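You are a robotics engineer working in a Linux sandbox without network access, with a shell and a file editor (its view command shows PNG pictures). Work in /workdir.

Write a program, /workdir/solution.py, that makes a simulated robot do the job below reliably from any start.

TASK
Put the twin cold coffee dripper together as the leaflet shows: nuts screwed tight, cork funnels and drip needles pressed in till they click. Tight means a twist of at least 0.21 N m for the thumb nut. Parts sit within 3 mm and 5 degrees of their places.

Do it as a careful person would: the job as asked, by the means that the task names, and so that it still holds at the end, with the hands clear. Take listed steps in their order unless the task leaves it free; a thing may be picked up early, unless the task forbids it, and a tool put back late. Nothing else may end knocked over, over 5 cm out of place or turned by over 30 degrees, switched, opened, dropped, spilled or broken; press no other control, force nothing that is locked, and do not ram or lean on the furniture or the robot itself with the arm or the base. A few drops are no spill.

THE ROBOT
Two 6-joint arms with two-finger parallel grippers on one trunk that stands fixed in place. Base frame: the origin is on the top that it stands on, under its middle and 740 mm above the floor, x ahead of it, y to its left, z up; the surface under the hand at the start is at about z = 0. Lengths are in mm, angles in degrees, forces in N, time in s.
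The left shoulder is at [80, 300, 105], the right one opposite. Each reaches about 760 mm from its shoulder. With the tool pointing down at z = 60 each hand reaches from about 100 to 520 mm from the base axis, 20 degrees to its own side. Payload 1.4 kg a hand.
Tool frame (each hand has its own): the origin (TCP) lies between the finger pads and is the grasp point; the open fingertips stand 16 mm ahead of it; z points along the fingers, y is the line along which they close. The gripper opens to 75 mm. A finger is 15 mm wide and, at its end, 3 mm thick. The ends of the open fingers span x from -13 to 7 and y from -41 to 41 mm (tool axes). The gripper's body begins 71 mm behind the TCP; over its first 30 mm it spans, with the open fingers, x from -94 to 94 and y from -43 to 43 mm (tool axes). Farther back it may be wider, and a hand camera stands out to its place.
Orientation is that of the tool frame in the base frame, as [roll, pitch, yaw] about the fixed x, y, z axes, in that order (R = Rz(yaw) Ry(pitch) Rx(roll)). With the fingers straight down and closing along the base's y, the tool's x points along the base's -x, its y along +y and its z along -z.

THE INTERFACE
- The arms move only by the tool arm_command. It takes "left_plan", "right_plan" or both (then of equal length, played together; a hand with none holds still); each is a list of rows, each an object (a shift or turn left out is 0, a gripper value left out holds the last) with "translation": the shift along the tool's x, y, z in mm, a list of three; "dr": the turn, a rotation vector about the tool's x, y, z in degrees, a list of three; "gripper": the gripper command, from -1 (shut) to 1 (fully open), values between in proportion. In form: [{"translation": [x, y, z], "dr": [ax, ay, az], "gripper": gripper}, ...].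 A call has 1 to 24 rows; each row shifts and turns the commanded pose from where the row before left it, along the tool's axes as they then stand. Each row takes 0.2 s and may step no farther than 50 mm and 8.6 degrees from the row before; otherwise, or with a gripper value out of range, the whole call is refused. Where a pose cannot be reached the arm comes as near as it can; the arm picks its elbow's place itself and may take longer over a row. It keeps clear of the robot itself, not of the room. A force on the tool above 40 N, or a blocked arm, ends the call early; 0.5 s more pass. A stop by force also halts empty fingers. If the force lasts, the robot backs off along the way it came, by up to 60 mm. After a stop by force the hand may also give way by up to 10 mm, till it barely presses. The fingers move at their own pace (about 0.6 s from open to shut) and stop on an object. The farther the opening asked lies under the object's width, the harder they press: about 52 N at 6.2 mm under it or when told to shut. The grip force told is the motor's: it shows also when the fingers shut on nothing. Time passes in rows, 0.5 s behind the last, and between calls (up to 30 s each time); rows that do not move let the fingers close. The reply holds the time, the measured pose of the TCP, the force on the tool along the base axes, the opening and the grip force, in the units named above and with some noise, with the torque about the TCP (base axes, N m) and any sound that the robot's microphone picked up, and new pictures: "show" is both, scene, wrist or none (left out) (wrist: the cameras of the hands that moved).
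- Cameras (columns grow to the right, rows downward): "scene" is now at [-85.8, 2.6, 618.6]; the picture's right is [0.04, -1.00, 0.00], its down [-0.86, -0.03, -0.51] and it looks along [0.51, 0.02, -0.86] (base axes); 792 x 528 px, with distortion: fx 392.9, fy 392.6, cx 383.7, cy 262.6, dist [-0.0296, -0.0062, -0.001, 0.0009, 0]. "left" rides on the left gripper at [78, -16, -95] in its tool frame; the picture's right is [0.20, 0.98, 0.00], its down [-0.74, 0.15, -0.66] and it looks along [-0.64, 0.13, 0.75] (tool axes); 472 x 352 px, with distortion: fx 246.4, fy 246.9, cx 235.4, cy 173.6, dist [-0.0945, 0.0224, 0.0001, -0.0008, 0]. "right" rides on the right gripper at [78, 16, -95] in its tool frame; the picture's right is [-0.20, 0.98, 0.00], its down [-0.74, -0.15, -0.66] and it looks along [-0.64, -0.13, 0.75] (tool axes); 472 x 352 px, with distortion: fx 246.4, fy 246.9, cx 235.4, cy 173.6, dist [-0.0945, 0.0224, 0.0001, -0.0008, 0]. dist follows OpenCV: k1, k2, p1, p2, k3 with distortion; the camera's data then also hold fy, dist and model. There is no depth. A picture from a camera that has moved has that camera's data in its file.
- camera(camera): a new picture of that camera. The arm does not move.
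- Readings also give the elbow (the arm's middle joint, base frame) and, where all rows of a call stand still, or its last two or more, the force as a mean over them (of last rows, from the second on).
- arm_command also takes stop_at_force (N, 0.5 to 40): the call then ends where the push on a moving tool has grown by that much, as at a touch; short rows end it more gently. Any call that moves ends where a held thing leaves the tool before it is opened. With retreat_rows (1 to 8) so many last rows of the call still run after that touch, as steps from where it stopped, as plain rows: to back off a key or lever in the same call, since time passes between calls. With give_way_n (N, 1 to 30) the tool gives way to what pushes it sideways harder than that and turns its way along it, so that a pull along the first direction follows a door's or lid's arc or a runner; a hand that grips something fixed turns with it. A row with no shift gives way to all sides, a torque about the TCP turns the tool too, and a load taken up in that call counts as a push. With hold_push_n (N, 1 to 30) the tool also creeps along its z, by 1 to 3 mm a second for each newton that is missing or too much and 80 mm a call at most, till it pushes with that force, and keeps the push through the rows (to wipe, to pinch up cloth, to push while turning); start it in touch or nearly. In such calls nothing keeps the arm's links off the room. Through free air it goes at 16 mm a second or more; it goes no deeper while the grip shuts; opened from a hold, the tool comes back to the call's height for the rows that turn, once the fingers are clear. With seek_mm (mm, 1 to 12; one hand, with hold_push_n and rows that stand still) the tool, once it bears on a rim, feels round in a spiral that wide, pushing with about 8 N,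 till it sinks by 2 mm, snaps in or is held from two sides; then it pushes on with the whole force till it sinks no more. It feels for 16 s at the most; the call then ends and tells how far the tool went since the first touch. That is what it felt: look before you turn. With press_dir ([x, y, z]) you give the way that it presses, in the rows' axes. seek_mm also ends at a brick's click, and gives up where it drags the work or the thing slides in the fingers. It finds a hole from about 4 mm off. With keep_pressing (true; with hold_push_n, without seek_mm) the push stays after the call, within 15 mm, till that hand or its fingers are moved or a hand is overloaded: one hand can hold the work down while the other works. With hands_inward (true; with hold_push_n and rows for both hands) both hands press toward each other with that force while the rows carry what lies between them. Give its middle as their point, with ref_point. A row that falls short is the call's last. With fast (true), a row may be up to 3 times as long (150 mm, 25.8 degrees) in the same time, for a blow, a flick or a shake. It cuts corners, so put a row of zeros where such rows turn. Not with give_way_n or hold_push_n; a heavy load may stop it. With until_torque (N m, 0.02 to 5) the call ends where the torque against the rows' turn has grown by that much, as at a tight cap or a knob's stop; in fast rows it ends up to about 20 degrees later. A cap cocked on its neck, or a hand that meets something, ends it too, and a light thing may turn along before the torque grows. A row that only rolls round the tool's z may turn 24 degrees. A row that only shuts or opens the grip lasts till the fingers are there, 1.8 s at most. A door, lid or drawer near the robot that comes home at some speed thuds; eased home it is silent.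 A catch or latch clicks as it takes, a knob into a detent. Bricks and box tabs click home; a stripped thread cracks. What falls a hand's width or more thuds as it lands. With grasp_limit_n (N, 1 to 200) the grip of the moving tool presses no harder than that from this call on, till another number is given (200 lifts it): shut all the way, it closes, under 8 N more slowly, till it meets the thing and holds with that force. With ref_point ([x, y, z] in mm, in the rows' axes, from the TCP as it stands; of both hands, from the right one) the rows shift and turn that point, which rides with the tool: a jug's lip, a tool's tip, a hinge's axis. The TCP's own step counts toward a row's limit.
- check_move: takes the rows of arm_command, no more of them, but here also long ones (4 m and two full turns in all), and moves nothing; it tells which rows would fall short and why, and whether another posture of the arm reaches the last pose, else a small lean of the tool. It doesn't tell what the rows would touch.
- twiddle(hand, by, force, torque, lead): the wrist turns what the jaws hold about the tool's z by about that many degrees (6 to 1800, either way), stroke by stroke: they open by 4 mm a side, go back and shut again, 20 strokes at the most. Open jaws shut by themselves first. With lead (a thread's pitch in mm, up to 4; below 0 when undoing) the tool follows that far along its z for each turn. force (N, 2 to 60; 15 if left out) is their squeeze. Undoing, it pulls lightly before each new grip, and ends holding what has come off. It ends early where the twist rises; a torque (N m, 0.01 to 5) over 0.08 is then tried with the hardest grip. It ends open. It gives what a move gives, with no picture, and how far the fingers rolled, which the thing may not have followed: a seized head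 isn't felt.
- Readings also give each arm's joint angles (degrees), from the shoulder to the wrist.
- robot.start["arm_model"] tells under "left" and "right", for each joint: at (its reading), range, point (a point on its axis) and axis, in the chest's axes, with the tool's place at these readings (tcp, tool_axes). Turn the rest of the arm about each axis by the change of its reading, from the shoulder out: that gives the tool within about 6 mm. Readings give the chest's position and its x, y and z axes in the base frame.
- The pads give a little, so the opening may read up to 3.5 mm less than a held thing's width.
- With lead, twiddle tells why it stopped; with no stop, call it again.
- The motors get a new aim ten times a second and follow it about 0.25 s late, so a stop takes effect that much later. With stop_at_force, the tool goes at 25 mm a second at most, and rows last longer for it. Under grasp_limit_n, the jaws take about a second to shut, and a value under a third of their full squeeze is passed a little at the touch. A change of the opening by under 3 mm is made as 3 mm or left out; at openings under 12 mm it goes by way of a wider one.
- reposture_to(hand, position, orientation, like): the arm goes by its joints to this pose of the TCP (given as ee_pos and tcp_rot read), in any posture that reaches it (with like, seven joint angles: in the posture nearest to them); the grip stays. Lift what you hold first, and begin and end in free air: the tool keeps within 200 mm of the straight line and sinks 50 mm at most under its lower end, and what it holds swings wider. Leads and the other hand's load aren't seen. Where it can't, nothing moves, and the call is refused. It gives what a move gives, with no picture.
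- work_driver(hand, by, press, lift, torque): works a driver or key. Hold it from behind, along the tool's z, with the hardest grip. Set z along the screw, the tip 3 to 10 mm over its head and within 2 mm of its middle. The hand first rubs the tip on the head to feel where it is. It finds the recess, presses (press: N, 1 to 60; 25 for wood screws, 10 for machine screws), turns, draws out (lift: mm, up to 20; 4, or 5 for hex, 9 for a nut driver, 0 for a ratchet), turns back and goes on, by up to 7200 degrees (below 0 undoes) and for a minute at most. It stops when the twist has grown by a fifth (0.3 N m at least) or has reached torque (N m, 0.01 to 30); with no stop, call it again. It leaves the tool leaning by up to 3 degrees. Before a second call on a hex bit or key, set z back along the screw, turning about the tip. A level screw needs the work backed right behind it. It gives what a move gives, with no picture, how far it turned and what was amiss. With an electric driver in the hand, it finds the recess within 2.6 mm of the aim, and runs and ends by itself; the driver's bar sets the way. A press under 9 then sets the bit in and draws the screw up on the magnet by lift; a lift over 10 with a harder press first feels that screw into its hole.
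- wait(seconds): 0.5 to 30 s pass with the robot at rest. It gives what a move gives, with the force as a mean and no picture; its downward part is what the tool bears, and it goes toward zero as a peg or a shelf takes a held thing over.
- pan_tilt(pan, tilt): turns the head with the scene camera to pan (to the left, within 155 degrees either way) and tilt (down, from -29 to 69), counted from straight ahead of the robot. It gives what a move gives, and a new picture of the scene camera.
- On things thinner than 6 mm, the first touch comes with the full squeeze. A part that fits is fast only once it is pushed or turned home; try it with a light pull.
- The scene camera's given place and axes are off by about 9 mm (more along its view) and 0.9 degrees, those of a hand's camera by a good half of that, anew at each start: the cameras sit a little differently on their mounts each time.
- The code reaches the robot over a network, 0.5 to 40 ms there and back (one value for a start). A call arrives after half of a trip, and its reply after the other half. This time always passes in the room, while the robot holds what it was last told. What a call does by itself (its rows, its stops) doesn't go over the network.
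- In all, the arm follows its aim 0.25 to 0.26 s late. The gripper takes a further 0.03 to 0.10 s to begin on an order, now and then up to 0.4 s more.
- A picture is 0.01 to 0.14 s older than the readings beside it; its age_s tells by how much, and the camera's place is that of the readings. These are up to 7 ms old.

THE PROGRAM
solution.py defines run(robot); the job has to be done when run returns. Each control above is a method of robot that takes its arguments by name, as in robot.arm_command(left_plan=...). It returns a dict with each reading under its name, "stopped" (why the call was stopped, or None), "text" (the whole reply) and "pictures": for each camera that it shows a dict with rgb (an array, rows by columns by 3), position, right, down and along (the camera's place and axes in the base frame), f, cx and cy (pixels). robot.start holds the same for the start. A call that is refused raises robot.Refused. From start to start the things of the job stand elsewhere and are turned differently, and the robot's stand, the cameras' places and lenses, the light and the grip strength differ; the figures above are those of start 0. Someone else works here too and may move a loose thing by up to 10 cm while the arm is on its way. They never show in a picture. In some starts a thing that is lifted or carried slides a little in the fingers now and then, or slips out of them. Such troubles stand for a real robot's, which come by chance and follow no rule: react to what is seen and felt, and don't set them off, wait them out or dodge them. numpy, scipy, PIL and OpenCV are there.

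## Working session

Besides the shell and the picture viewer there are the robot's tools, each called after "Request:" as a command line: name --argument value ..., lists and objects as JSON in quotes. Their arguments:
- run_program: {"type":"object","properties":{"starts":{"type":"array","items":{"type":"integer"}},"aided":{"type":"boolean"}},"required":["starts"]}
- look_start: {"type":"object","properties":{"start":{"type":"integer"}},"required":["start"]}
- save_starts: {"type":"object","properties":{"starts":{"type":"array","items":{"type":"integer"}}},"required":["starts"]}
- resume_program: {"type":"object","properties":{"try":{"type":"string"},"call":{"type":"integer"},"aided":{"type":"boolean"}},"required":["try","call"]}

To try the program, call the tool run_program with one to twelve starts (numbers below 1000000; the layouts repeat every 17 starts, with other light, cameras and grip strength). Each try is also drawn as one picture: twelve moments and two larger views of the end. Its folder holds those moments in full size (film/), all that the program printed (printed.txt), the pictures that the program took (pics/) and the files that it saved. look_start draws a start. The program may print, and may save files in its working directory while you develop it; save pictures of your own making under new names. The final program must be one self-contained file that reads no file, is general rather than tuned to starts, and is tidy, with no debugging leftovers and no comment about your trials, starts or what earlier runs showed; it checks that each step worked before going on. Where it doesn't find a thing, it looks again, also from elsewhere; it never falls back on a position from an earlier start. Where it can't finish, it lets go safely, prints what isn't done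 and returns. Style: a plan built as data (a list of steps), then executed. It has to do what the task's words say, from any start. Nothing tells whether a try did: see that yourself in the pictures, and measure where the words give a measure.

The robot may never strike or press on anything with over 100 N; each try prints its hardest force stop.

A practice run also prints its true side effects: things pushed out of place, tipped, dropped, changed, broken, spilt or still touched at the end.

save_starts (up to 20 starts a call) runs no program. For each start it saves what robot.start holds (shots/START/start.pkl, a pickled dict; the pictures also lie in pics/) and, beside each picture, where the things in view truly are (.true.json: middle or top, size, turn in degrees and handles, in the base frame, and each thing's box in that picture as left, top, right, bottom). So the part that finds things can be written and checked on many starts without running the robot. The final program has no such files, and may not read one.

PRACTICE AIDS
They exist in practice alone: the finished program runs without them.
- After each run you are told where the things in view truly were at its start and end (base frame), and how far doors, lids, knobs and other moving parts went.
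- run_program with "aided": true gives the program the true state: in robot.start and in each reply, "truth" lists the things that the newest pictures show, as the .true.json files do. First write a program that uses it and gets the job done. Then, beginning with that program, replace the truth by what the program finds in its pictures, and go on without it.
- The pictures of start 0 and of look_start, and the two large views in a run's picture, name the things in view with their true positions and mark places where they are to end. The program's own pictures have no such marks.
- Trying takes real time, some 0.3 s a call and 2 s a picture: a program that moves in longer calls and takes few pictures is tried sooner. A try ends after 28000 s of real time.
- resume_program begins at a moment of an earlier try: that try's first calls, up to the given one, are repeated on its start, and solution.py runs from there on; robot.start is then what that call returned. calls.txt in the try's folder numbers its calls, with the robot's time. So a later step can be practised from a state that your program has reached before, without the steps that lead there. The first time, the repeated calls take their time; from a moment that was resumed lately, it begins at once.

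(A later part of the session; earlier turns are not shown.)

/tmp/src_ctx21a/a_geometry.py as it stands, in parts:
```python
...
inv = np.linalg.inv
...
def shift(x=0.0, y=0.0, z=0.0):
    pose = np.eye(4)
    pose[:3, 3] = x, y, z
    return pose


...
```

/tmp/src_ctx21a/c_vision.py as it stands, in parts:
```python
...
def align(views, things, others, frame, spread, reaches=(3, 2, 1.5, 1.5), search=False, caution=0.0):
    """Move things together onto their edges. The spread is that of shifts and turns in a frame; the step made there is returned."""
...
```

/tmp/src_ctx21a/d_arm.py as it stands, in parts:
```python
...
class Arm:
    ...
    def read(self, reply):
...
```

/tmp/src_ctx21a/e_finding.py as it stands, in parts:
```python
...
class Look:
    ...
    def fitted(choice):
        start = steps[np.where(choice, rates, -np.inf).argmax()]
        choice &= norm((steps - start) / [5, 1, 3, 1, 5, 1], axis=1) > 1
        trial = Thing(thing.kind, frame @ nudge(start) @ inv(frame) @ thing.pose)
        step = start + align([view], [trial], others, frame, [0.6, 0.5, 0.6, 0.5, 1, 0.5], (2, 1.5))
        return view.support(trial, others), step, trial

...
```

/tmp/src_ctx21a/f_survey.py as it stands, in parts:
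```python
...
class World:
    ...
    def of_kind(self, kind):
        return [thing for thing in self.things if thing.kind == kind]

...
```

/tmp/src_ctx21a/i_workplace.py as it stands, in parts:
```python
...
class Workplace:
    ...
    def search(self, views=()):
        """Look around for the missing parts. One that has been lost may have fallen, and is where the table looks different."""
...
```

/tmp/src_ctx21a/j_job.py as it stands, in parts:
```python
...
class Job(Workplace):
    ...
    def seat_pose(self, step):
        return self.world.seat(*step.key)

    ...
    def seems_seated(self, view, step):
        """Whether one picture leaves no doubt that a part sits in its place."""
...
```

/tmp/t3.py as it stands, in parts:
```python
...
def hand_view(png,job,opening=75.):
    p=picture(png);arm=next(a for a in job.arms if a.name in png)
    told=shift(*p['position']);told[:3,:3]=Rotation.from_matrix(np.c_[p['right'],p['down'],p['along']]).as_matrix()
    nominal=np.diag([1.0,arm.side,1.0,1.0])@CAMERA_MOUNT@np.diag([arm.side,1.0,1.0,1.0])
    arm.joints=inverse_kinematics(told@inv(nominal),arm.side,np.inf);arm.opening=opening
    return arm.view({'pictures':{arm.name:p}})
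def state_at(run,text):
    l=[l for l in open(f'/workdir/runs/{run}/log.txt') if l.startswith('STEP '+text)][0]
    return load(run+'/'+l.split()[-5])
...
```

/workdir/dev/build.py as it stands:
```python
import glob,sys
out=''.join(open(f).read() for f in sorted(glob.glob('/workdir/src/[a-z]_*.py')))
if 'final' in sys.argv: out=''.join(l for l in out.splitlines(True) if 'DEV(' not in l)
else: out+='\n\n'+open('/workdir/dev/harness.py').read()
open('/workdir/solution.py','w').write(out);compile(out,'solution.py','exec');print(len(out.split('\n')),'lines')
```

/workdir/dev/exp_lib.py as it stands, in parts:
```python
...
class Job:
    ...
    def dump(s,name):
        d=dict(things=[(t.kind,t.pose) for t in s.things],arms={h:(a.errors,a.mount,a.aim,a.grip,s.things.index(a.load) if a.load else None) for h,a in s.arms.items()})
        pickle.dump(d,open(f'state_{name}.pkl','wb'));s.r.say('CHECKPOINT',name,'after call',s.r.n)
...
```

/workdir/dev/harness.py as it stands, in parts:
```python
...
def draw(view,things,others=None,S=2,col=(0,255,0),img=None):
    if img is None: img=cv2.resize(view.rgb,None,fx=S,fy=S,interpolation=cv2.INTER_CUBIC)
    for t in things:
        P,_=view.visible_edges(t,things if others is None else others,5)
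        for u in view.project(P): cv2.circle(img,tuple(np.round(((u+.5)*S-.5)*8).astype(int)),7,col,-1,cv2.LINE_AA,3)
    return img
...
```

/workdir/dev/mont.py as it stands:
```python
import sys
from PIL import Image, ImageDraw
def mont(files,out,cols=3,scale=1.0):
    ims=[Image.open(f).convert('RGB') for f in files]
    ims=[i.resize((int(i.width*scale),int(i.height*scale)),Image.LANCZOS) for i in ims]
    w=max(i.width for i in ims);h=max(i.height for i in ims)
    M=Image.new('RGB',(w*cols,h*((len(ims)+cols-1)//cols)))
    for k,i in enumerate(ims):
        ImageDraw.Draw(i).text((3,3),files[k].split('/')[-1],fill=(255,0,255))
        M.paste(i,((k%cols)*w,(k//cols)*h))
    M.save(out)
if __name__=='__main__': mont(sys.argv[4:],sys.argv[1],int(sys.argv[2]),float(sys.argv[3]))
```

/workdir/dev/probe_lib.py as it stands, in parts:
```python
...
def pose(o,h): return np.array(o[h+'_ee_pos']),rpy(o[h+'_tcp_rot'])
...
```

```bash
cd /workdir && cat > /tmp/lids.py <<'E'
import glob,re
for f in sorted(glob.glob('runs/*/log.txt')):
    if int(f[5:8])<43: continue
    L=open(f).read().split('\n');inl=False
    for i,l in enumerate(L):
        if l.startswith('STEP'): inl=l.split()[4]=='lid' if len(l.split())>4 else False; low=[];bring=''
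        if not inl: continue
        if l.startswith('lower'): low.append(l)
        if l.startswith('bring'): bring=l.split()[-1]
        if l.startswith('VERIFY'):
            tr=[x for x in L[i:i+4] if 'truth' in x]
            pic=[x for x in L[i:i+4] if 'pic' in x]
            t=re.search(r'truth lid (\[.*?\]) (\[.*?\]) tilt (\d+)',tr[0]) if tr else None
            print(f[5:-8],l.split()[3][0],'h',bring,'n',len(low),low[-1][6:30] if low else '',l[l.index('['):],t and (t[1],t[3]),pic[0].split()[-1][:4])
        if l.startswith(('INSPECT','TROUBLE')): print('    ',l[:150])
E
python3 /tmp/lids.py > /tmp/lids.txt; wc -l /tmp/lids.txt; tail -110 /tmp/lids.txt | sed 's/  */ /g' | cut -c1-170
```

```text
148 /tmp/lids.txt
052_start35 r h -39.96 n 3 [ 0.14 -0.64 4.61 -0.4 [ 0.8 1.21 -1.15 0.41 -0.13 0. ] 0.74 0.72 ('[371.0, 18.0, 275.0]', '0') v190
054_start47 l h -9.35 n 3 [-0.06 -0.4 3.58 -0. [-0.51 0.16 -0.13 -0.52 -0.3 0. ] 0.81 0.82 ('[371.0, 320.0, 275.0]', '0') v174
054_start47 r h -9.35 n 3 [ 0.15 -0.14 5.99 0.01 [ 1.03 -0.71 -0.92 -0.36 -0.39 0. ] 0.75 0.74 ('[372.0, 221.0, 275.0]', '0') v184
054_start48 l h -10.22 n 3 [-0.1 -0.15 4.21 0.05 [ 0.16 -0.36 -0.82 -0.32 -0.19 -0. ] 0.82 0.82 ('[369.0, 320.0, 275.0]', '0') v180
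 TROUBLE fit the right lid the lid has slid in the fingers
 TROUBLE fit the right lid the lid has slid in the fingers
054_start48 r h -10.22 n 3 [ 0.24 0.11 5.13 0.02 [-0.03 0.34 -0.44 0.03 -0.2 -0. ] 0.8 0.79 ('[372.0, 220.0, 275.0]', '0') v201
054_start50 l h 19.15 n 3 [-0.23 0.12 4.24 0.13 [-0.39 -1.03 0.25 0.2 -0.1 -0. ] 0.76 0.76 ('[370.0, 321.0, 275.0]', '0') v171
054_start50 r h 9.15 n 4 [ 0.58 0. 5.5 -0.13 [-0.49 0.69 -0.02 -0.5 -0.11 -0. ] 0.77 0.77 ('[371.0, 221.0, 275.0]', '0') v186
054_start52 l h -29.95 n 3 [ 0.26 0.09 5.66 -0.33 [ 0.01 0.05 -0.49 0.1 0.03 -0. ] 0.84 0.84 ('[371.0, 121.0, 275.0]', '0') v171
054_start52 r h -39.95 n 3 [ 0.37 -0.22 3.35 -0.16 [ 0.38 -0.02 -0.54 0.05 -0.29 -0. ] 0.79 0.8 ('[371.0, 19.0, 275.0]', '0') v181
054_start53 l h -20.14 n 3 [-0.21 0.13 5.43 -0.22 [-0.48 0.21 -0.28 0.18 -0.12 -0. ] 0.82 0.82 ('[370.0, 121.0, 275.0]', '0') v190
054_start53 r h 49.86 n 3 [ 0.46 0.57 4.64 -0. [-0.25 0.07 -0.46 0.06 -0.11 0. ] 0.85 0.85 ('[372.0, 21.0, 275.0]', '0') v200
054_start54 l h 20.76 n 3 [-0.02 -0.02 4.96 0.12 [ 0.55 -0.62 -1.52 -0.03 -0.25 0. ] 0.78 0.76 ('[372.0, 320.0, 275.0]', '0') v172
054_start54 r h -9.24 n 3 [ 0. 0.37 5.6 -0.02 [-0.08 0.3 -0.4 0.01 -0.26 -0. ] 0.8 0.8 ('[370.0, 217.0, 275.0]', '0') v182
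054_start55 l h 39.85 n 3 [-0.07 -0.68 5.64 0.51 [-0.86 0.42 0.08 -0.14 0.2 0. ] 0.78 0.78 ('[370.0, -29.0, 275.0]', '0') v176
054_start55 r h 9.85 n 3 [ 0.43 0.42 5.88 0.54 [-1.2 -1.22 0.44 -0.33 0.12 -0. ] 0.77 0.76 ('[371.0, -129.0, 275.0]', '0') v186
054_start56 l h 19.91 n 3 [ 0.4 -0.39 4.99 -0.17 [-0.27 -0.18 -0.7 -0.16 0.32 -0. ] 0.75 0.75 ('[372.0, 319.0, 275.0]', '0') v187
054_start56 r h -0.09 n 3 [ 0.32 -0.32 5.28 -0.19 [-1.54 0.13 0.13 0.27 -0.1 0. ] 0.71 0.72 ('[371.0, 219.0, 275.0]', '0') v197
058_start57 l h 40.47 n 3 [ 0.22 0.38 4.97 0.13 [-0.28 -0.27 -0.33 -0.36 0.21 0. ] 0.78 0.78 ('[371.0, -180.0, 275.0]', '0') v165
058_start57 r h -9.53 n 3 [ 0.44 -0.74 3.72 0.13 [ 0.87 0.24 -0.97 -0.16 -0.44 0. ] 0.77 0.73 ('[371.0, -282.0, 275.0]', '0') v174
 TROUBLE fit the left lid the lid has slid in the fingers
058_start58 l h -10.35 n 3 [-0.36 0.56 7.38 -0.36 [-0.55 -0.42 -0.29 0.2 0.06 0. ] 0.84 0.84 ('[371.0, 221.0, 275.0]', '0') v184
058_start58 r h -50.35 n 4 [-0.1 -0.44 4.72 -0.21 [ 0.21 -0.01 -0.4 -0.29 -0.51 -0. ] 0.77 0.76 ('[372.0, 118.0, 275.0]', '0') v198
058_start59 l h -30.11 n 3 [ 0.26 -1.42 6.33 -0.21 [-0.46 0.42 -0.3 0.1 -0.25 -0. ] 0.8 0.8 ('[371.0, 120.0, 275.0]', '0') v174
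058_start59 r h -30.11 n 3 [ 0.21 -0.86 5.72 -0.26 [-0.3 -0.13 -0.39 -0.11 -0.31 -0. ] 0.8 0.8 ('[370.0, 19.0, 275.0]', '0') v183
058_start60 l h 19.61 n 3 [ 0.39 -0.22 4.9 -0. [ 0.14 -0.02 -0.76 -0.03 0.48 -0. ] 0.78 0.79 ('[372.0, 320.0, 275.0]', '0') v168
058_start60 r h -0.39 n 3 [-0.41 0.31 3.99 0.02 [-0.21 0.11 -0.37 -0.02 -0.24 -0. ] 0.83 0.83 ('[372.0, 219.0, 275.0]', '0') v177
058_start61 l h -19.89 n 3 [ 1.55 -0.35 4.02 -0.49 [-0. 0.34 0.1 0.19 -0.14 -0. ] 0.79 0.79 ('[371.0, 70.0, 275.0]', '0') v174
058_start61 r h 40.11 n 3 [-0.26 -0.83 2.15 -0.28 [ 1.05 0. -0.06 -0.21 0.22 -0. ] 0.76 0.76 ('[372.0, -29.0, 275.0]', '0') v183
058_start62 l h -39.7 n 3 [-0.73 0.27 3.41 -0.01 [ 0.44 0.13 -0.59 0.05 -0.28 0. ] 0.81 0.81 ('[370.0, 20.0, 275.0]', '0') v180
058_start62 r h 30.3 n 3 [ 0.75 -0.06 5.36 0.15 [-0.37 -0.27 -0.5 -0.74 0.5 0. ] 0.78 0.8 ('[372.0, -79.0, 275.0]', '0') v189
058_start63 l h -10.1 n 3 [-0.04 -0.86 4.12 0.09 [ 0.27 1.05 0.2 -0.13 0.15 -0. ] 0.82 0.82 ('[369.0, 119.0, 275.0]', '0') v173
058_start63 r h -40.1 n 3 [-0.03 0.32 4.92 -0.04 [ 0.71 -2. -0.89 -0.42 0.07 0. ] 0.79 0.75 ('[372.0, 19.0, 275.0]', '0') v182
058_start64 l h 19.96 n 3 [-0.33 0.22 4.12 0.2 [-1. -0.26 -0.45 0.05 -0.12 -0. ] 0.82 0.82 ('[371.0, 320.0, 275.0]', '0') v208
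058_start64 r h -10.04 n 3 [ 0.05 0.16 5.3 -0.27 [-0.04 0.4 -0.26 -0.28 -0.15 -0. ] 0.79 0.79 ('[371.0, 220.0, 275.0]', '0') v217
058_start66 l h 0.28 n 3 [ 0.82 -0.69 5.07 -0.19 [-1.11 -0.74 0.17 -0.37 -0.22 -0. ] 0.78 0.79 ('[370.0, 219.0, 275.0]', '0') v172
058_start66 r h -29.72 n 3 [-0.35 -0.52 7.26 -0.35 [-0.38 -0.04 -0.31 0.1 -0.22 -0. ] 0.8 0.8 ('[371.0, 121.0, 275.0]', '0') v181
060_start68 l h -30.16 n 3 [ 0.02 0.63 4.42 -0.34 [-0.38 0.45 -0.19 0.29 -0.37 -0. ] 0.84 0.84 ('[371.0, 19.0, 275.0]', '0') v163
060_start68 r h 29.84 n 3 [-0.07 0.4 5.1 0.21 [ 0.17 -1.51 0.31 -0.39 -0.32 0. ] 0.81 0.79 ('[370.0, -80.0, 275.0]', '0') v172
060_start69 l h -29.21 n 3 [ 0.5 0.46 5.51 -0.13 [ 0.69 -0.39 -1.24 -0.06 -0.27 0. ] 0.81 0.79 ('[371.0, 121.0, 275.0]', '0') v172
060_start69 r h -29.21 n 3 [ 0.61 -0.07 5.08 -0.48 [-0.02 0.29 -0.58 0.35 0.11 -0. ] 0.77 0.77 ('[372.0, 21.0, 275.0]', '0') v181
060_start71 l h 20.23 n 3 [-0.6 -0.17 3.37 0.17 [-0.58 0.49 -0.24 0.29 -0.17 -0. ] 0.81 0.81 ('[371.0, 322.0, 275.0]', '0') v182
060_start71 r h 10.23 n 3 [-0.31 -0.12 7.1 -0.27 [-1.51 0.58 -0.06 0.06 -0.19 -0. ] 0.76 0.76 ('[372.0, 219.0, 275.0]', '0') v191
060_start72 l h 40.93 n 3 [ 1.09 0.68 6.55 0.43 [-1.33 -0.65 0.12 -0.28 0.24 0. ] 0.73 0.75 ('[370.0, -29.0, 275.0]', '0') v168
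060_start72 r h 10.93 n 3 [ 0.4 0.65 5. 0.19 [ 0.18 0.03 0.06 -0.6 0.63 -0. ] 0.75 0.75 ('[372.0, -130.0, 275.0]', '0') v177
060_start73 l h 10.16 n 3 [-0.17 -0.21 2.88 0.11 [ 0.11 -0.09 -0.45 -0.55 -0.36 -0. ] 0.78 0.78 ('[371.0, 319.0, 275.0]', '0') v165
060_start73 r h 0.16 n 3 [-0.82 -0.57 5.38 -0.12 [-0.47 0.19 -0.23 -0.37 -0.13 -0. ] 0.8 0.8 ('[372.0, 219.0, 275.0]', '0') v174
060_start75 l h 0.33 n 3 [ 0.66 0.17 5.13 -0.01 [-0.12 -0.43 -0.3 0.01 -0.38 -0. ] 0.79 0.79 ('[372.0, 221.0, 275.0]', '0') v200
060_start75 r h -49.67 n 5 [-0.35 0.2 6.62 -0.39 [-1.01 0.81 0.17 -0.48 -0.05 -0. ] 0.77 0.77 ('[372.0, 119.0, 275.0]', '0') v214
060_start76 l h -30.83 n 3 [ 0.31 -0.25 5.24 -0.26 [-0.08 -0.37 -0.48 -0.18 -0.25 0. ] 0.83 0.83 ('[371.0, 120.0, 275.0]', '0') v220
060_start76 r h -30.83 n 3 [-0.34 -0.4 6.47 -0.48 [-0.68 0.25 -0.1 0.14 -0.07 -0. ] 0.79 0.79 ('[372.0, 20.0, 275.0]', '0') v229
065_start77 l h 20.22 n 3 [ 0.76 -0.25 4.78 0.11 [ 0.59 0.23 -1.15 0.26 -0.02 0. ] 0.84 0.82 ('[370.0, 322.0, 275.0]', '0') v207
065_start77 r h 0.22 n 3 [-0.23 -0.07 3.72 -0.04 [-0.72 -1.13 0.01 -0.44 0.03 0. ] 0.79 0.8 ('[371.0, 221.0, 275.0]', '0') v216
065_start78 l h -40.16 n 3 [-0.3 -0.61 4.65 -0.4 [ 0.75 0.65 -0.75 0.19 -0.19 0. ] 0.83 0.8 ('[370.0, 70.0, 275.0]', '0') v171
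065_start78 r h 39.84 n 3 [-0.05 1. 5. 0.07 [-0.35 0.02 -0.07 -0.2 0.07 0. ] 0.84 0.84 ('[371.0, -28.0, 275.0]', '0') v180
065_start79 l h -39.81 n 3 [-0.71 0.28 4.2 -0.19 [-0.51 0.29 -0.32 0.02 -0.27 0. ] 0.83 0.83 ('[371.0, 18.0, 275.0]', '0') v175
065_start79 r h 30.19 n 3 [ 0.16 -0.42 4.12 0.16 [-1.11 -0.04 -0.29 -0.54 0.55 -0. ] 0.81 0.81 ('[371.0, -78.0, 275.0]', '0') v184
065_start80 l h -29.62 n 3 [ 0.18 0.46 5. -0.19 [-0.91 -0.37 -1.31 0.12 0.27 0. ] 0.79 0.79 ('[371.0, 119.0, 275.0]', '0') v163
065_start80 r h -39.62 n 3 [-0.01 -0.19 6.07 -0.41 [-1.08 0.62 -0.13 -0.14 0.52 0. ] 0.76 0.76 ('[371.0, 20.0, 275.0]', '0') v172
065_start81 l h 20.49 n 3 [ 0.17 -0.49 6.15 -0.06 [ 1.28 -0.21 -1.43 -0.19 -0.12 0. ] 0.76 0.73 ('[371.0, 320.0, 275.0]', '0') v161
065_start81 r h 0.49 n 3 [ 0.08 -0.57 4.53 -0.3 [ 0.04 0.42 -0.33 -0.41 -0.19 -0. ] 0.8 0.8 ('[371.0, 220.0, 275.0]', '0') v170
065_start82 l h -10.43 n 3 [-0.54 -0.25 4.88 0.09 [-0.35 0.42 -0.28 -0.12 0.37 -0. ] 0.81 0.8 ('[372.0, 318.0, 275.0]', '0') v176
065_start82 r h -0.43 n 3 [-0.21 -0.05 4.54 -0.19 [-1.29 -0.03 0.03 -0.19 0.24 -0. ] 0.77 0.77 ('[371.0, 220.0, 275.0]', '0') v185
065_start84 l h 19.15 n 3 [ 0.19 -0.58 4.26 0.09 [-0.13 -1.4 0.02 -0.46 -0. -0. ] 0.78 0.78 ('[372.0, 320.0, 275.0]', '0') v170
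 TROUBLE fit the right lid the left hand has come down on something
065_start84 r h -10.85 n 3 [ 1.33 -0.03 5.52 -0.3 [-0.4 -0.04 -0.54 0.1 0.16 -0. ] 0.77 0.77 ('[371.0, 220.0, 275.0]', '0') v181
065_start87 l h -20.08 n 3 [ 0.15 -0.42 5.49 -0.35 [-0.98 -0.43 0.13 0.16 0.06 -0. ] 0.77 0.77 ('[371.0, 121.0, 275.0]', '0') v172
065_start87 r h 39.92 n 3 [ 0.52 -0.39 5.17 0.2 [ 0.28 0.75 -1.1 0.27 -0.34 0. ] 0.86 0.81 ('[372.0, 21.0, 275.0]', '0') v181
067_start95 l h -19.87 n 3 [ 0.27 0.17 5.03 -0.28 [-0.67 0.11 0.09 0.18 0.28 -0. ] 0.77 0.79 ('[372.0, 69.0, 275.0]', '0') v170
067_start95 r h 40.13 n 3 [ 0.22 0.14 5.79 0.34 [ 0.15 -0.16 0.16 -0.69 -0.44 0. ] 0.83 0.82 ('[371.0, -29.0, 275.0]', '0') v179
069_start200 l h -9.79 n 3 [-0.9 0.43 3.04 -0.16 [ 0. 0.06 -0.3 -0.26 -0.36 -0. ] 0.83 0.84 ('[370.0, 322.0, 275.0]', '0') v179
069_start200 r h -9.79 n 3 [ 0.05 0.34 3.48 -0.13 [ 0.8 -0.24 -0.75 -0.26 -0.36 -0. ] 0.8 0.79 ('[372.0, 222.0, 275.0]', '0') v188
069_start202 l h -10.19 n 3 [ 0.31 1.01 4.05 -0.19 [ 0.2 0.49 -0.84 0.09 -0.15 0. ] 0.8 0.79 ('[371.0, 221.0, 275.0]', '0') v177
069_start202 r h -30.19 n 3 [-0.25 0.04 3.8 -0.21 [ 0.67 0.84 -1.31 0.4 -0.09 0. ] 0.79 0.78 ('[372.0, 120.0, 275.0]', '0') v186
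 TROUBLE fit the left lid dropped for practice
069_start203 l h -20.16 n 3 [-0. -0.36 5.44 0.2 [ 0.07 0.76 -1.12 0.35 -0.31 0. ] 0.8 0.78 ('[371.0, 321.0, 275.0]', '0') v196
 TROUBLE fit the right lid can't multiply sequence by non-int of type 'numpy.bool' CRASH Traceback (most recent call last):
 TROUBLE fit the right lid the lid has slid in the fingers
069_start203 r h 9.84 n 3 [ 0.81 -0.3 4.82 -0.05 [-0.39 -0.9 0.08 -0.26 -0.37 -0. ] 0.78 0.79 ('[371.0, 219.0, 275.0]', '0') v223
069_start204 l h -29.56 n 3 [ 0.14 0.01 4.66 0.1 [ 0.42 -0.17 -0.65 0.09 -0.24 0. ] 0.83 0.83 ('[371.0, 20.0, 275.0]', '0') v209
 TROUBLE fit the right lid the lid has slid in the fingers
069_start204 r h 30.44 n 3 [-0.25 -0.4 7.96 0.65 [ 0.01 -0.77 -0.17 -0.28 -0.53 0. ] 0.78 0.78 ('[371.0, -79.0, 275.0]', '0') v219
 TROUBLE fit the left lid dropped for practice
 TROUBLE fit the left lid the lid has slid in the fingers
069_start207 l h 20.02 n 3 [ 0.45 -0.57 3.59 -0.12 [ 0.08 0.04 -0.77 0.45 0.36 -0. ] 0.75 0.75 ('[371.0, 320.0, 275.0]', '0') v223
 TROUBLE fit the right lid neither hand can get at the lid where it seems to be
 TROUBLE fit the right lid neither hand can get at the lid where it seems to be
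 TROUBLE fit the right lid no lid is to be found
 TROUBLE fit the left lid dropped for practice
069_start208 l h 39.88 n 3 [ 0.18 0.08 6.34 0.32 [ 0.06 0.02 -0.49 -0.34 -0.42 0. ] 0.71 0.72 ('[371.0, -30.0, 275.0]', '0') v189
069_start208 r h 9.88 n 3 [-0. 0.1 4.97 0.24 [-0.22 0.18 0.01 -0.54 0.05 0. ] 0.72 0.73 ('[372.0, -129.0, 275.0]', '0') v198
070_start201 l h -10.06 n 3 [-0.43 -0.16 5.18 -0.02 [ 0.17 -0.52 -0.86 -0.22 -0.05 -0. ] 0.85 0.85 ('[371.0, 320.0, 275.0]', '0') v194
070_start201 r h -0.06 n 3 [ 1.16 0.3 4.56 -0.24 [ 0.29 -0.26 -0.65 -0.09 -0.22 -0. ] 0.77 0.77 ('[372.0, 220.0, 275.0]', '0') v203
 TROUBLE fit the left lid dropped for practice
070_start207 l h 20.05 n 3 [-0.23 -0.36 4.01 0.03 [ 0.42 -0.32 -0.83 -0.04 0.07 -0. ] 0.8 0.8 ('[372.0, 319.0, 275.0]', '0') v202
070_start207 r h -9.95 n 3 [ 0.04 0.09 4.31 -0.21 [ 0.47 0.28 -0.83 0.08 -0.02 -0. ] 0.85 0.85 ('[371.0, 218.0, 275.0]', '0') v211
070_start209 l h -9.73 n 3 [ 0.5 0.15 3.5 0.1 [ 0.12 -0.61 -0.6 -0.45 -0.26 -0. ] 0.84 0.84 ('[370.0, 319.0, 275.0]', '0') v209
070_start209 r h 0.27 n 3 [ 0.72 -0.52 3.75 -0.07 [-0.37 0.41 -0.24 -0.13 -0.13 -0. ] 0.82 0.82 ('[370.0, 218.0, 275.0]', '0') v218
070_start210 l h 40.45 n 3 [ 0.23 0.39 4.79 -0.04 [-0.68 0. 0.02 -0.16 0.29 -0. ] 0.76 0.76 ('[372.0, -179.0, 275.0]', '0') v213
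070_start210 r h 20.45 n 3 [ 0.33 0.44 5.97 -0.02 [-0.68 -0.52 -0.05 -0.09 -0.12 -0. ] 0.79 0.79 ('[371.0, -279.0, 275.0]', '0') v222
070_start211 l h 0.51 n 3 [-0.38 0.54 4.94 -0.11 [ 0.59 -0.77 -0.47 0.17 -0.57 0. ] 0.78 0.78 ('[371.0, 220.0, 275.0]', '0') v252
070_start211 r h -49.49 n 4 [-0.06 -0.05 6.28 -0.48 [ 0.3 -0.22 -0.6 0.09 -0.84 -0. ] 0.78 0.77 ('[373.0, 120.0, 275.0]', '0') v266
070_start212 l h -30.28 n 3 [-0.74 0.15 3.03 -0.1 [ 0.63 -0.1 -0.91 -0.01 -0.16 -0. ] 0.84 0.83 ('[370.0, 119.0, 275.0]', '0') v161
070_start212 r h -40.28 n 3 [ 0.78 -0.31 3.38 -0.28 [ 0.32 -0.72 -0.88 -0.43 -0.16 -0. ] 0.75 0.73 ('[371.0, 20.0, 275.0]', '0') v170
070_start213 l h 20.21 n 3 [ 1.5 0.24 5.24 0.05 [ 0.46 -0.1 -1.18 -0.31 0.73 -0. ] 0.76 0.76 ('[372.0, 320.0, 275.0]', '0') v231
070_start213 r h -29.79 n 3 [ 0.15 0.13 5.43 0.02 [ 0.83 0.15 -1.21 -0.45 -0.49 0. ] 0.81 0.79 ('[371.0, 218.0, 275.0]', '0') v240
070_start214 l h -40.4 n 3 [ 0.07 -0.39 4.14 -0.14 [ 0.29 0.08 -0.18 -0.11 -0.14 -0. ] 0.83 0.83 ('[369.0, 69.0, 275.0]', '0') v175
 TROUBLE fit the right lid dropped for practice
070_start214 r h 39.6 n 3 [ 0.39 0.23 4.7 0.01 [-0.7 -0.02 -0.1 -0.25 0.09 0. ] 0.81 0.81 ('[369.0, -30.0, 275.0]', '0') v192
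```

```bash
cd /workdir && sed -n 1,75p src/g_grasping.py; sed -n 98,122p src/b_shapes.py; grep -n "def view" -A32 src/d_arm.py; grep -n "def examine" -A28 src/f_survey.py;  grep -n "def close_ups" -A26 src/i*.py; grep -n "def astray" -A14 src/f_survey.py; grep -n "def sure" -A4 src/*.py
```

```text
# ---------------------------------------------------------------------------
# Choosing the arm, and the way it holds a part
# ---------------------------------------------------------------------------
ANY_TURN = tuple(range(-180, 180, 10))
HALF_TURN = (0, 180)


@dataclass(frozen=True)
class Hold:
    """How the fingers take a kind of part."""
    height: float  # of the pads on the part
    depth: float  # of that place beyond the TCP
    width: float
    opening: float  # before and after the grip
    lift: float  # how far the part comes straight up from where it lay
    leans: tuple  # of the fingers against the part's axis, the best first
    proof: float = np.inf  # how much of a picture has to speak for it before the part counts as slid
    turns: tuple = ANY_TURN  # about its axis, that leave the part the same
    heading: float = 0.0
    cant: float = 0.0  # by how much the part may hang askew above its place
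    aside: float = -1.5  # of the pads' place along the tool's x

    @property
    def pads(self):
        return np.array([self.aside, 0.0, self.depth])

    def grasp(self, lean):
        """The tool's pose in the part's frame."""
        return tool_pose((0, 0, self.height), self.heading, lean) @ shift(*-self.pads)


HOLDS = {
    "flask": Hold(60, 4, 53.5, 75, 30, (15, 22, 8, 30, 38, 45, 52), 14),
    "cork": Hold(12, 10, 54.5, 75, 25, (10, 4, 16, 22), 7),
    "leg": Hold(90, 4, 15.5, 40, 22, (18, 14, 22, 10, 26, 30, 36), 4, HALF_TURN),
    "shelf": Hold(5, 10, 57.5, 75, 25, (25, 30, 20, 15, 10, 35), 15, HALF_TURN, heading=90, cant=8),
    "nut": Hold(11, 10, 26.5, 46, 25, (22, 16, 28, 10), 9),
    "cup": Hold(56, 4, 53.5, 75, 30, (28, 22, 35, 16, 42, 50), 8),
    "filter": Hold(54, 9, 11, 34, 25, (35, 28, 42, 22, 50, 56), 5),
    "tank": Hold(62, 4, 55.5, 75, 25, (35, 42, 28, 50, 56), 22),
    "needle": Hold(81, 9, 11, 34, 30, (50, 46, 54, 58, 62, 66), 7),
    "lid": Hold(13, 10, 54.5, 75, 25, (42, 39, 45, 36), 8),
    "lying leg": Hold(75, 11, 55, 75, 22, (), turns=HALF_TURN, heading=90),
    "inverted flask": Hold(14, 4, 53.5, 75, 30, ()),
    "inverted cork": Hold(9, 12, 54.5, 75, 25, ()),
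    "inverted nut": Hold(6.5, 12, 26.5, 46, 25, ()),
    "inverted cup": Hold(28, 4, 53.5, 75, 30, ()),
    "inverted tank": Hold(30, 4, 55.5, 75, 25, ()),
    "inverted lid": Hold(9, 12, 54.5, 75, 25, ()),
    "cork's top": Hold(20, 16.5, 26, 26, 18, (10, 4, 16, 22, 28), aside=4.5),  # the fingertips stand on it
}


def hold_for(kind, pose):
    stance = "" if tilt_of(pose) < 30 else "lying " if tilt_of(pose) < 150 else "inverted "
    return HOLDS.get(stance + kind, HOLDS[kind])


def staging_leans(source, target):
    """Leans for moving a part to a handier place, which share out between both ends by how much it is tilted there."""
    middle = round((tilt_of(source) + tilt_of(target)) / 2)
    flatter = np.array([10, 0, 5, 15, 20, -5, -10, 30, 38, 46, 54, -20]) * (1 if middle < 110 else -1)
    return tuple(dict.fromkeys(sign * lean for lean in middle + flatter for sign in (1, -1)))


def raised(pose, height):
    return shift(z=height) @ pose


@dataclass(frozen=True, eq=False)
class Berth:
    """A pose at which a part is taken or left, and what surrounds it there."""
    kind: str
    "base": Shape([Block(55, 145, 0, 24)], both(Round(28.5, 24, 24, y=STATION)) + both(Block(28.5, 8.5, 24, 24, y=POST))),
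    "leg rack": Shape([Block(37, 75, 0, 18)]),
    "needle rack": Shape([Block(15, 45, 0, 24)]),
    "shelf rest": Shape([Block(34, 112, 0, 12)]),
    "pump stand": Shape([Block(56, 56, 0, 138), Block(37, 37, 138, 184)]),
    "flask": Shape([Round(27, 0, 72)], clear=True),
    "cork": Shape([Round(28, 7.6, 16), Round(23, 0, 7.6)]),
    "leg": Shape([Block(27.6, 7.8, 0, 117.5), Round(2.8, 118, 144)]),
    "shelf": Shape([Block(29, 132, 0, 10)], both(Round(20, 10, 10, y=STATION)) + both(Round(4, 10, 10, y=POST))),
    "nut": Shape([Round(13.2, 6, 16), Round(8, 0, 6)], [Round(3.1, 16, 16), Round(3.1, 0, 0)]),
    "cup": Shape([Round(27, 18, 68, 23.6), Round(16.2, 0, 18)]),
    "filter": Shape([Round(23, 1, 2.6), Round(2.3, 3, 46), Round(6, 46.5, 60)]),
    "tank": Shape([Round(27.7, 7, 95), Round(22.5, 0, 7)], clear=True),
    "needle": Shape([Round(6, 68, 88), Round(3, 0, 68), Round(8, 16, 19)]),
    "lid": Shape([Round(28, 7.5, 16, 8), Round(23.6, 0, 7.5, 8)]),
}
CLOSE_UP_SHAPES = {"flask": Shape([Round(26.7, 3.2, 73.2, 23.7)], [Round(23.5, 10.1, 10.1)], clear=True)}


@dataclass(eq=False)
class Thing:
    kind: str
    pose: np.ndarray
    shape: Shape = None

164:    def view(self, reply=None):
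165-        """The hand camera's picture, from the given reply or newly taken, with the fingers masked."""
166-        reply = reply or self.robot.camera(camera=self.name)
167-        view = View(reply["pictures"][self.name], self)
168-        view.pose = self.mount
169-        for sign in (1, -1):
170-            view.mask_hull(self.finger_points(FINGER_HULL * [1, sign, 1], sign, self.opening), 2)
171-        view.mask_hull(np.array([(x, y, z) for x in (-70, 7) for y in (-60, 60) for z in (-70, -74)], float), 3)
172-        view.screen = (shift(x=-8) @ self.mount)[X]
173-        view.reading, view.pose = self.joints, self.camera(self.joints)
174-        return view
175-
176-    def find_camera_mount(self, reply):
177-        """Fit the camera's place on the hand to the outline of the open fingers; tells whether that worked."""
178-        lines = np.vstack([polyline(self.finger_points(corners, sign, self.opening), 2.0)
179-                           for sign, outlines in FINGER_OUTLINES.items() for corners in outlines])
180-        view, fingers = View(reply["pictures"][self.name]), Fingers(lines, np.eye(4))
181-        view.pose = self.mount
182-        align([view], [fingers], [], self.mount, [5, 5, 5, 0.4, 0.4, 0.4], (4, 3, 2, 2, 1.5, 1.5), search=True)
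183-        found = view.agreement(fingers, [])[0] > 0.75
184-        if found:
185-            self.mount = inv(fingers.pose) @ self.mount
186-        return found
187-
188-    # -- moving ---------------------------------------------------------------
189-
190-    def follow(self, waypoints, opening=None, rest=1, pace=1.0, **options):
191-        """Send the joints' aim through the waypoints. Returns the last reply."""
192-        aims = [self.aim]
193-        for waypoint in within_range(waypoints):
194-            start, count = aims[-1], 1
195-            while not fits_rows(link_poses(np.linspace(start, waypoint, count + 1), self.side)[-1], pace):
196-                count += 1 + count // 8
338:    def examine(self, views, thing):
339-        """A copy of a part as some close-ups show it, and its credit as a share of that which makes a find sure."""
340-        others = [other for other in self.things if other is not thing]
341-        seen = fit_freely(views, thing, others)
342-        credit = overall_credit(views, seen, others)
343-        DEV("examined", thing.kind, thing.middle, tilt_of(thing.pose), seen.middle, tilt_of(seen.pose), credit)
344-        return seen, credit / sure(thing.kind)
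345-
346-    def identify(self, views, suspect):
347-        """Examine a suspect, and the best of the other ways in which its part could rest about there."""
348-        levels = {0} | {round(top) for _, top in self.flats_around(suspect.middle, 30) if top < suspect.middle[2] + 30}
349-        results = []
350-        for trust, trial in [(1.05, suspect)] + likeliest_stances(views, suspect.kind, suspect.middle, levels, self.things):
351-            seen, credit = self.examine(views, stance_by_outline(views, trial, self.things) if trial.kind == "nut" else trial)
352-            credit *= self.may_rest(seen) and self.may_be_found(seen)
353-            results.append((trust * credit, seen, credit))
354-        return max(results, key=lambda result: result[0])[1:]
355-
356-    def review(self, view, things):
357-        """Bring the places of things up to date with a view, and lose those that are gone; tells whether all were as known."""
358-        colours, as_known = view.colours(self.things), True
359-        for thing in things:
360-            others = [other for other in self.things if other is not thing]
361-            if view.unhidden(apply(thing.pose, LOOKS[thing.kind].probes), others).mean() < 0.7:
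362-                continue
363-            suited, tint = view.suited_to(thing.kind), likeness(colours, thing.kind)
364-            fits = [(refit(suited, tint, trial, others, spread), trial) for trial, spread in ((copy(thing), 4), (copy(thing), 5))]  # near, and far
365-            credit, trial = max(fits, key=lambda fit: fit[0] or 0.0)
366-            DEV("review", thing.kind, thing.foot, trial.foot - thing.foot, credit)
85:    def close_ups(self, thing):
86-        """Pictures of a part from two sides, as far as a hand's camera gets there."""
87-        others, views = [other for other in self.world.things if other is not thing], []
88-        top = np.r_[thing.middle[:2], apply(thing.pose, thing.shape.surface)[:, 2].max() - 2]
89-        for _ in range(2):
90-            view = self.look_at(top, 150 + 0.6 * thing.shape.extent, views)
91-            if view:
92-                locate_camera(view, others, top, CAMERA_DOUBT)
93-                views.append(view)
94-        return views
95-
96-    def survey(self):
97-        """Find out where things are, and where the hands and cameras truly are."""
98-        world = self.world
99-        for arm in self.arms:
100-            mounted = arm.find_camera_mount(self.robot.start)
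101-            arm.resync()
102-            arm.follow([np.r_[arm.aim[0], TRAVEL_POSTURE[1:]], np.r_[90 * arm.side, TRAVEL_POSTURE[1:]], PARKED[arm.side]], FULL_OPENING)
103-            if not mounted:
104-                arm.find_camera_mount(self.robot.camera(camera=arm.name))
105-        overview, views = self.find_fixtures()
106-        world.find_missing(overview)
107-        fit_together([overview], world.things, [self.head], (3, 2, 1.5))
108-        for view in views:
109-            if view is not overview:
110-                view.pose = self.head.camera(view.reading)
111-                locate_camera(view, world.things, world.base.foot, CAMERA_DOUBT)
205:    def astray(self, thing):
206-        """Whether a part that is not fitted lies in the way, or does not stand straight."""
207-        return tilt_of(thing.pose) > 0.5 or self.on_base(thing)
208-
209-    def near_base(self, places, reach=500):
210-        return np.abs(apply(inv(self.base.pose), places)[..., 1]) < reach
211-
212-    def open_at(self, points):
213-        """At which points nothing speaks against a missing part."""
214-        return ~self.changes.none_at(points) if self.changes else np.ones(len(points), bool)
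215-
216-    def may_rest(self, thing):
217-        """Whether a part can rest as it seems to: neither floating, nor sunk into anything but what is around its seat."""
218-        surface = apply(thing.pose, thing.shape.surface)
219-        if any(norm(thing.middle - Thing(thing.kind, self.seat(thing.kind, place)).middle) < 25 for place in SEATS[thing.kind].places):
src/f_survey.py:19:def sure(kind):
src/f_survey.py-20-    return SURE.get(kind, 0.58)
src/f_survey.py-21-
src/f_survey.py-22-
src/f_survey.py-23-def vacant(places, things, gap):
```

```bash
cd /workdir; grep -H -E "askew|not in its place" runs/*/log.txt | cut -c1-140; grep -H "^INSPECT" runs/*/log.txt | wc -l; for f in $(grep -l "^INSPECT" runs/0[5-7]*/log.txt); do awk '/^STEP/{s=$5} /^INSPECT/{if(s=="lid")print FILENAME,$0}' $f; done | head -20
cat > /tmp/t9.py <<'E'
import sys;sys.argv.append('x')
exec(open('/tmp/t3.py').read())
CASES=[('069_start208','071_start106/pics/632_right.png','071_start106/pics/622_right.png'),('069_start204','071_start102/pics/604_right.png',None)]
def prep(run,png,text='fit the right lid'):
    job,step=state_at(run,text);w=job.world
    lid=[t for t in w.of_kind('lid') if t not in w.fitted.values()][0];lid.pose=job.seat_pose(step);w.fitted[step.key]=lid
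    for a in job.arms: a.load=None
    v=hand_view('/workdir/runs/'+png,job)
    shown=[copy(t) for k,t in w.fitted.items() if k[0] in('tank','needle') or (k[0]=='lid' and t is not lid)]
    before=shown[0].pose.copy()
    align([v],shown,shown+[lid],shift(*lid.foot),[14,14,14,1.5,1.5,1.5],(5,4,3,2,1.5),search=True)
    v.pose=before@inv(shown[0].pose)@v.pose
    return job,step,lid,v
if __name__=='__main__':
  for k,(run,png,_) in enumerate(CASES):
    job,step,lid,v=prep(run,png)
    cv2.imwrite(f'/tmp/l{k}.png',draw(v,[t for kk,t in job.world.fitted.items() if kk[0] in('tank','needle','lid')],job.world.things,S=3)[:450,400:1400,::-1])
    pickle.dump(v.pose,open(f'/tmp/l{k}.pose','wb'))
    print(job.seems_seated(v,step))
E
export OMP_NUM_THREADS=1 OPENBLAS_NUM_THREADS=1; sed -n 1,25p dev/inhand_data.py; python3 dev/build.py; time python3 /tmp/t9.py; python3 dev/mont.py /tmp/m1.png 1 1 /tmp/l0.png /tmp/l1.png
```

```text
runs/043_start2/log.txt:TROUBLE press the right cork the cork sits askew
runs/043_start2/log.txt:TROUBLE press the right cork the cork sits askew
runs/043_start5/log.txt:TROUBLE fit the right cork the cork sits askew
runs/047_start20/log.txt:TROUBLE fit the left leg the leg is not in its place
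runs/047_start22/log.txt:TROUBLE fit the left leg the leg is not in its place
runs/047_start22/log.txt:TROUBLE fit the right leg the leg is not in its place
runs/047_start22/log.txt:TROUBLE fit the right leg the leg is not in its place
runs/047_start22/log.txt:TROUBLE fit the right leg the leg is not in its place
runs/047_start23/log.txt:TROUBLE fit the left leg the leg is not in its place
runs/047_start24/log.txt:TROUBLE fit the right leg the leg is not in its place
runs/052_start30/log.txt:TROUBLE fit the right flask the flask sits askew
runs/053_start41/log.txt:TROUBLE fit the left cork the cork is not in its place
runs/053_start41/log.txt:TROUBLE fit the left cork the cork is not in its place
runs/053_start45/log.txt:TROUBLE fit the left cork the cork sits askew
runs/054_start56/log.txt:TROUBLE fit the left flask the flask sits askew
runs/065_start77/log.txt:TROUBLE fit the right tank the tank is not in its place
60
exec(open('/workdir/dev/lib.py').read())
import re
class Upk(pickle.Unpickler):
    def persistent_load(s,p): return None if p[0]=='log' else globals()[p[1]] if p[0]=='cls' else SHAPES[p[1]] if p[0]=='shape' else None
def nums(s): return np.array([float(x) for x in re.findall(r'-?\d+\.?\d*(?:e-?\d+)?',s)])
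def picture(png):
    p=json.load(open(png[:-4]+'.json'));p['rgb']=cv2.imread(png)[...,::-1].copy();return p
_small={}
def small(f): return cv2.resize(cv2.imread(f),(59,44),interpolation=cv2.INTER_AREA).astype(np.float32)
def original(run,jpg):
    if run not in _small: _small[run]={f:small(f) for f in sorted(glob.glob(run+'/pics/*.png')) if 'scene' not in f}
    im=small(run+'/'+jpg);d={f:np.abs(im-p).mean() for f,p in _small[run].items()};b=min(d,key=d.get)
    return b if d[b]<2.5 else None
if __name__=='__main__':
  out=[]
  for run in sorted(sum([glob.glob(f'/workdir/runs/{p}_*') for p in sys.argv[1:]],[])):
    L=open(run+'/log.txt').read().splitlines();st=sorted(glob.glob(run+'/state_*.pkl'))
    if not st: continue
    job,_=Upk(open(st[0],'rb')).load();mounts={a.name:a.mount for a in job.arms};carry=0
    for i,l in enumerate(L):
        if l.startswith('  #'):
            n=int(l.split()[0][1:]);m=re.search(r' w=([\d.]+)',l)
            if m: w=float(m[1])
        elif l.startswith('take '):
            kind=l.split()[1];t=l.split(']')[1].split();hand=t[0];lean=float(t[2]);hold=HOLDS[kind]
2863 lines
False
False
real	0m3.333s
user	0m2.926s
sys	0m0.219s
```

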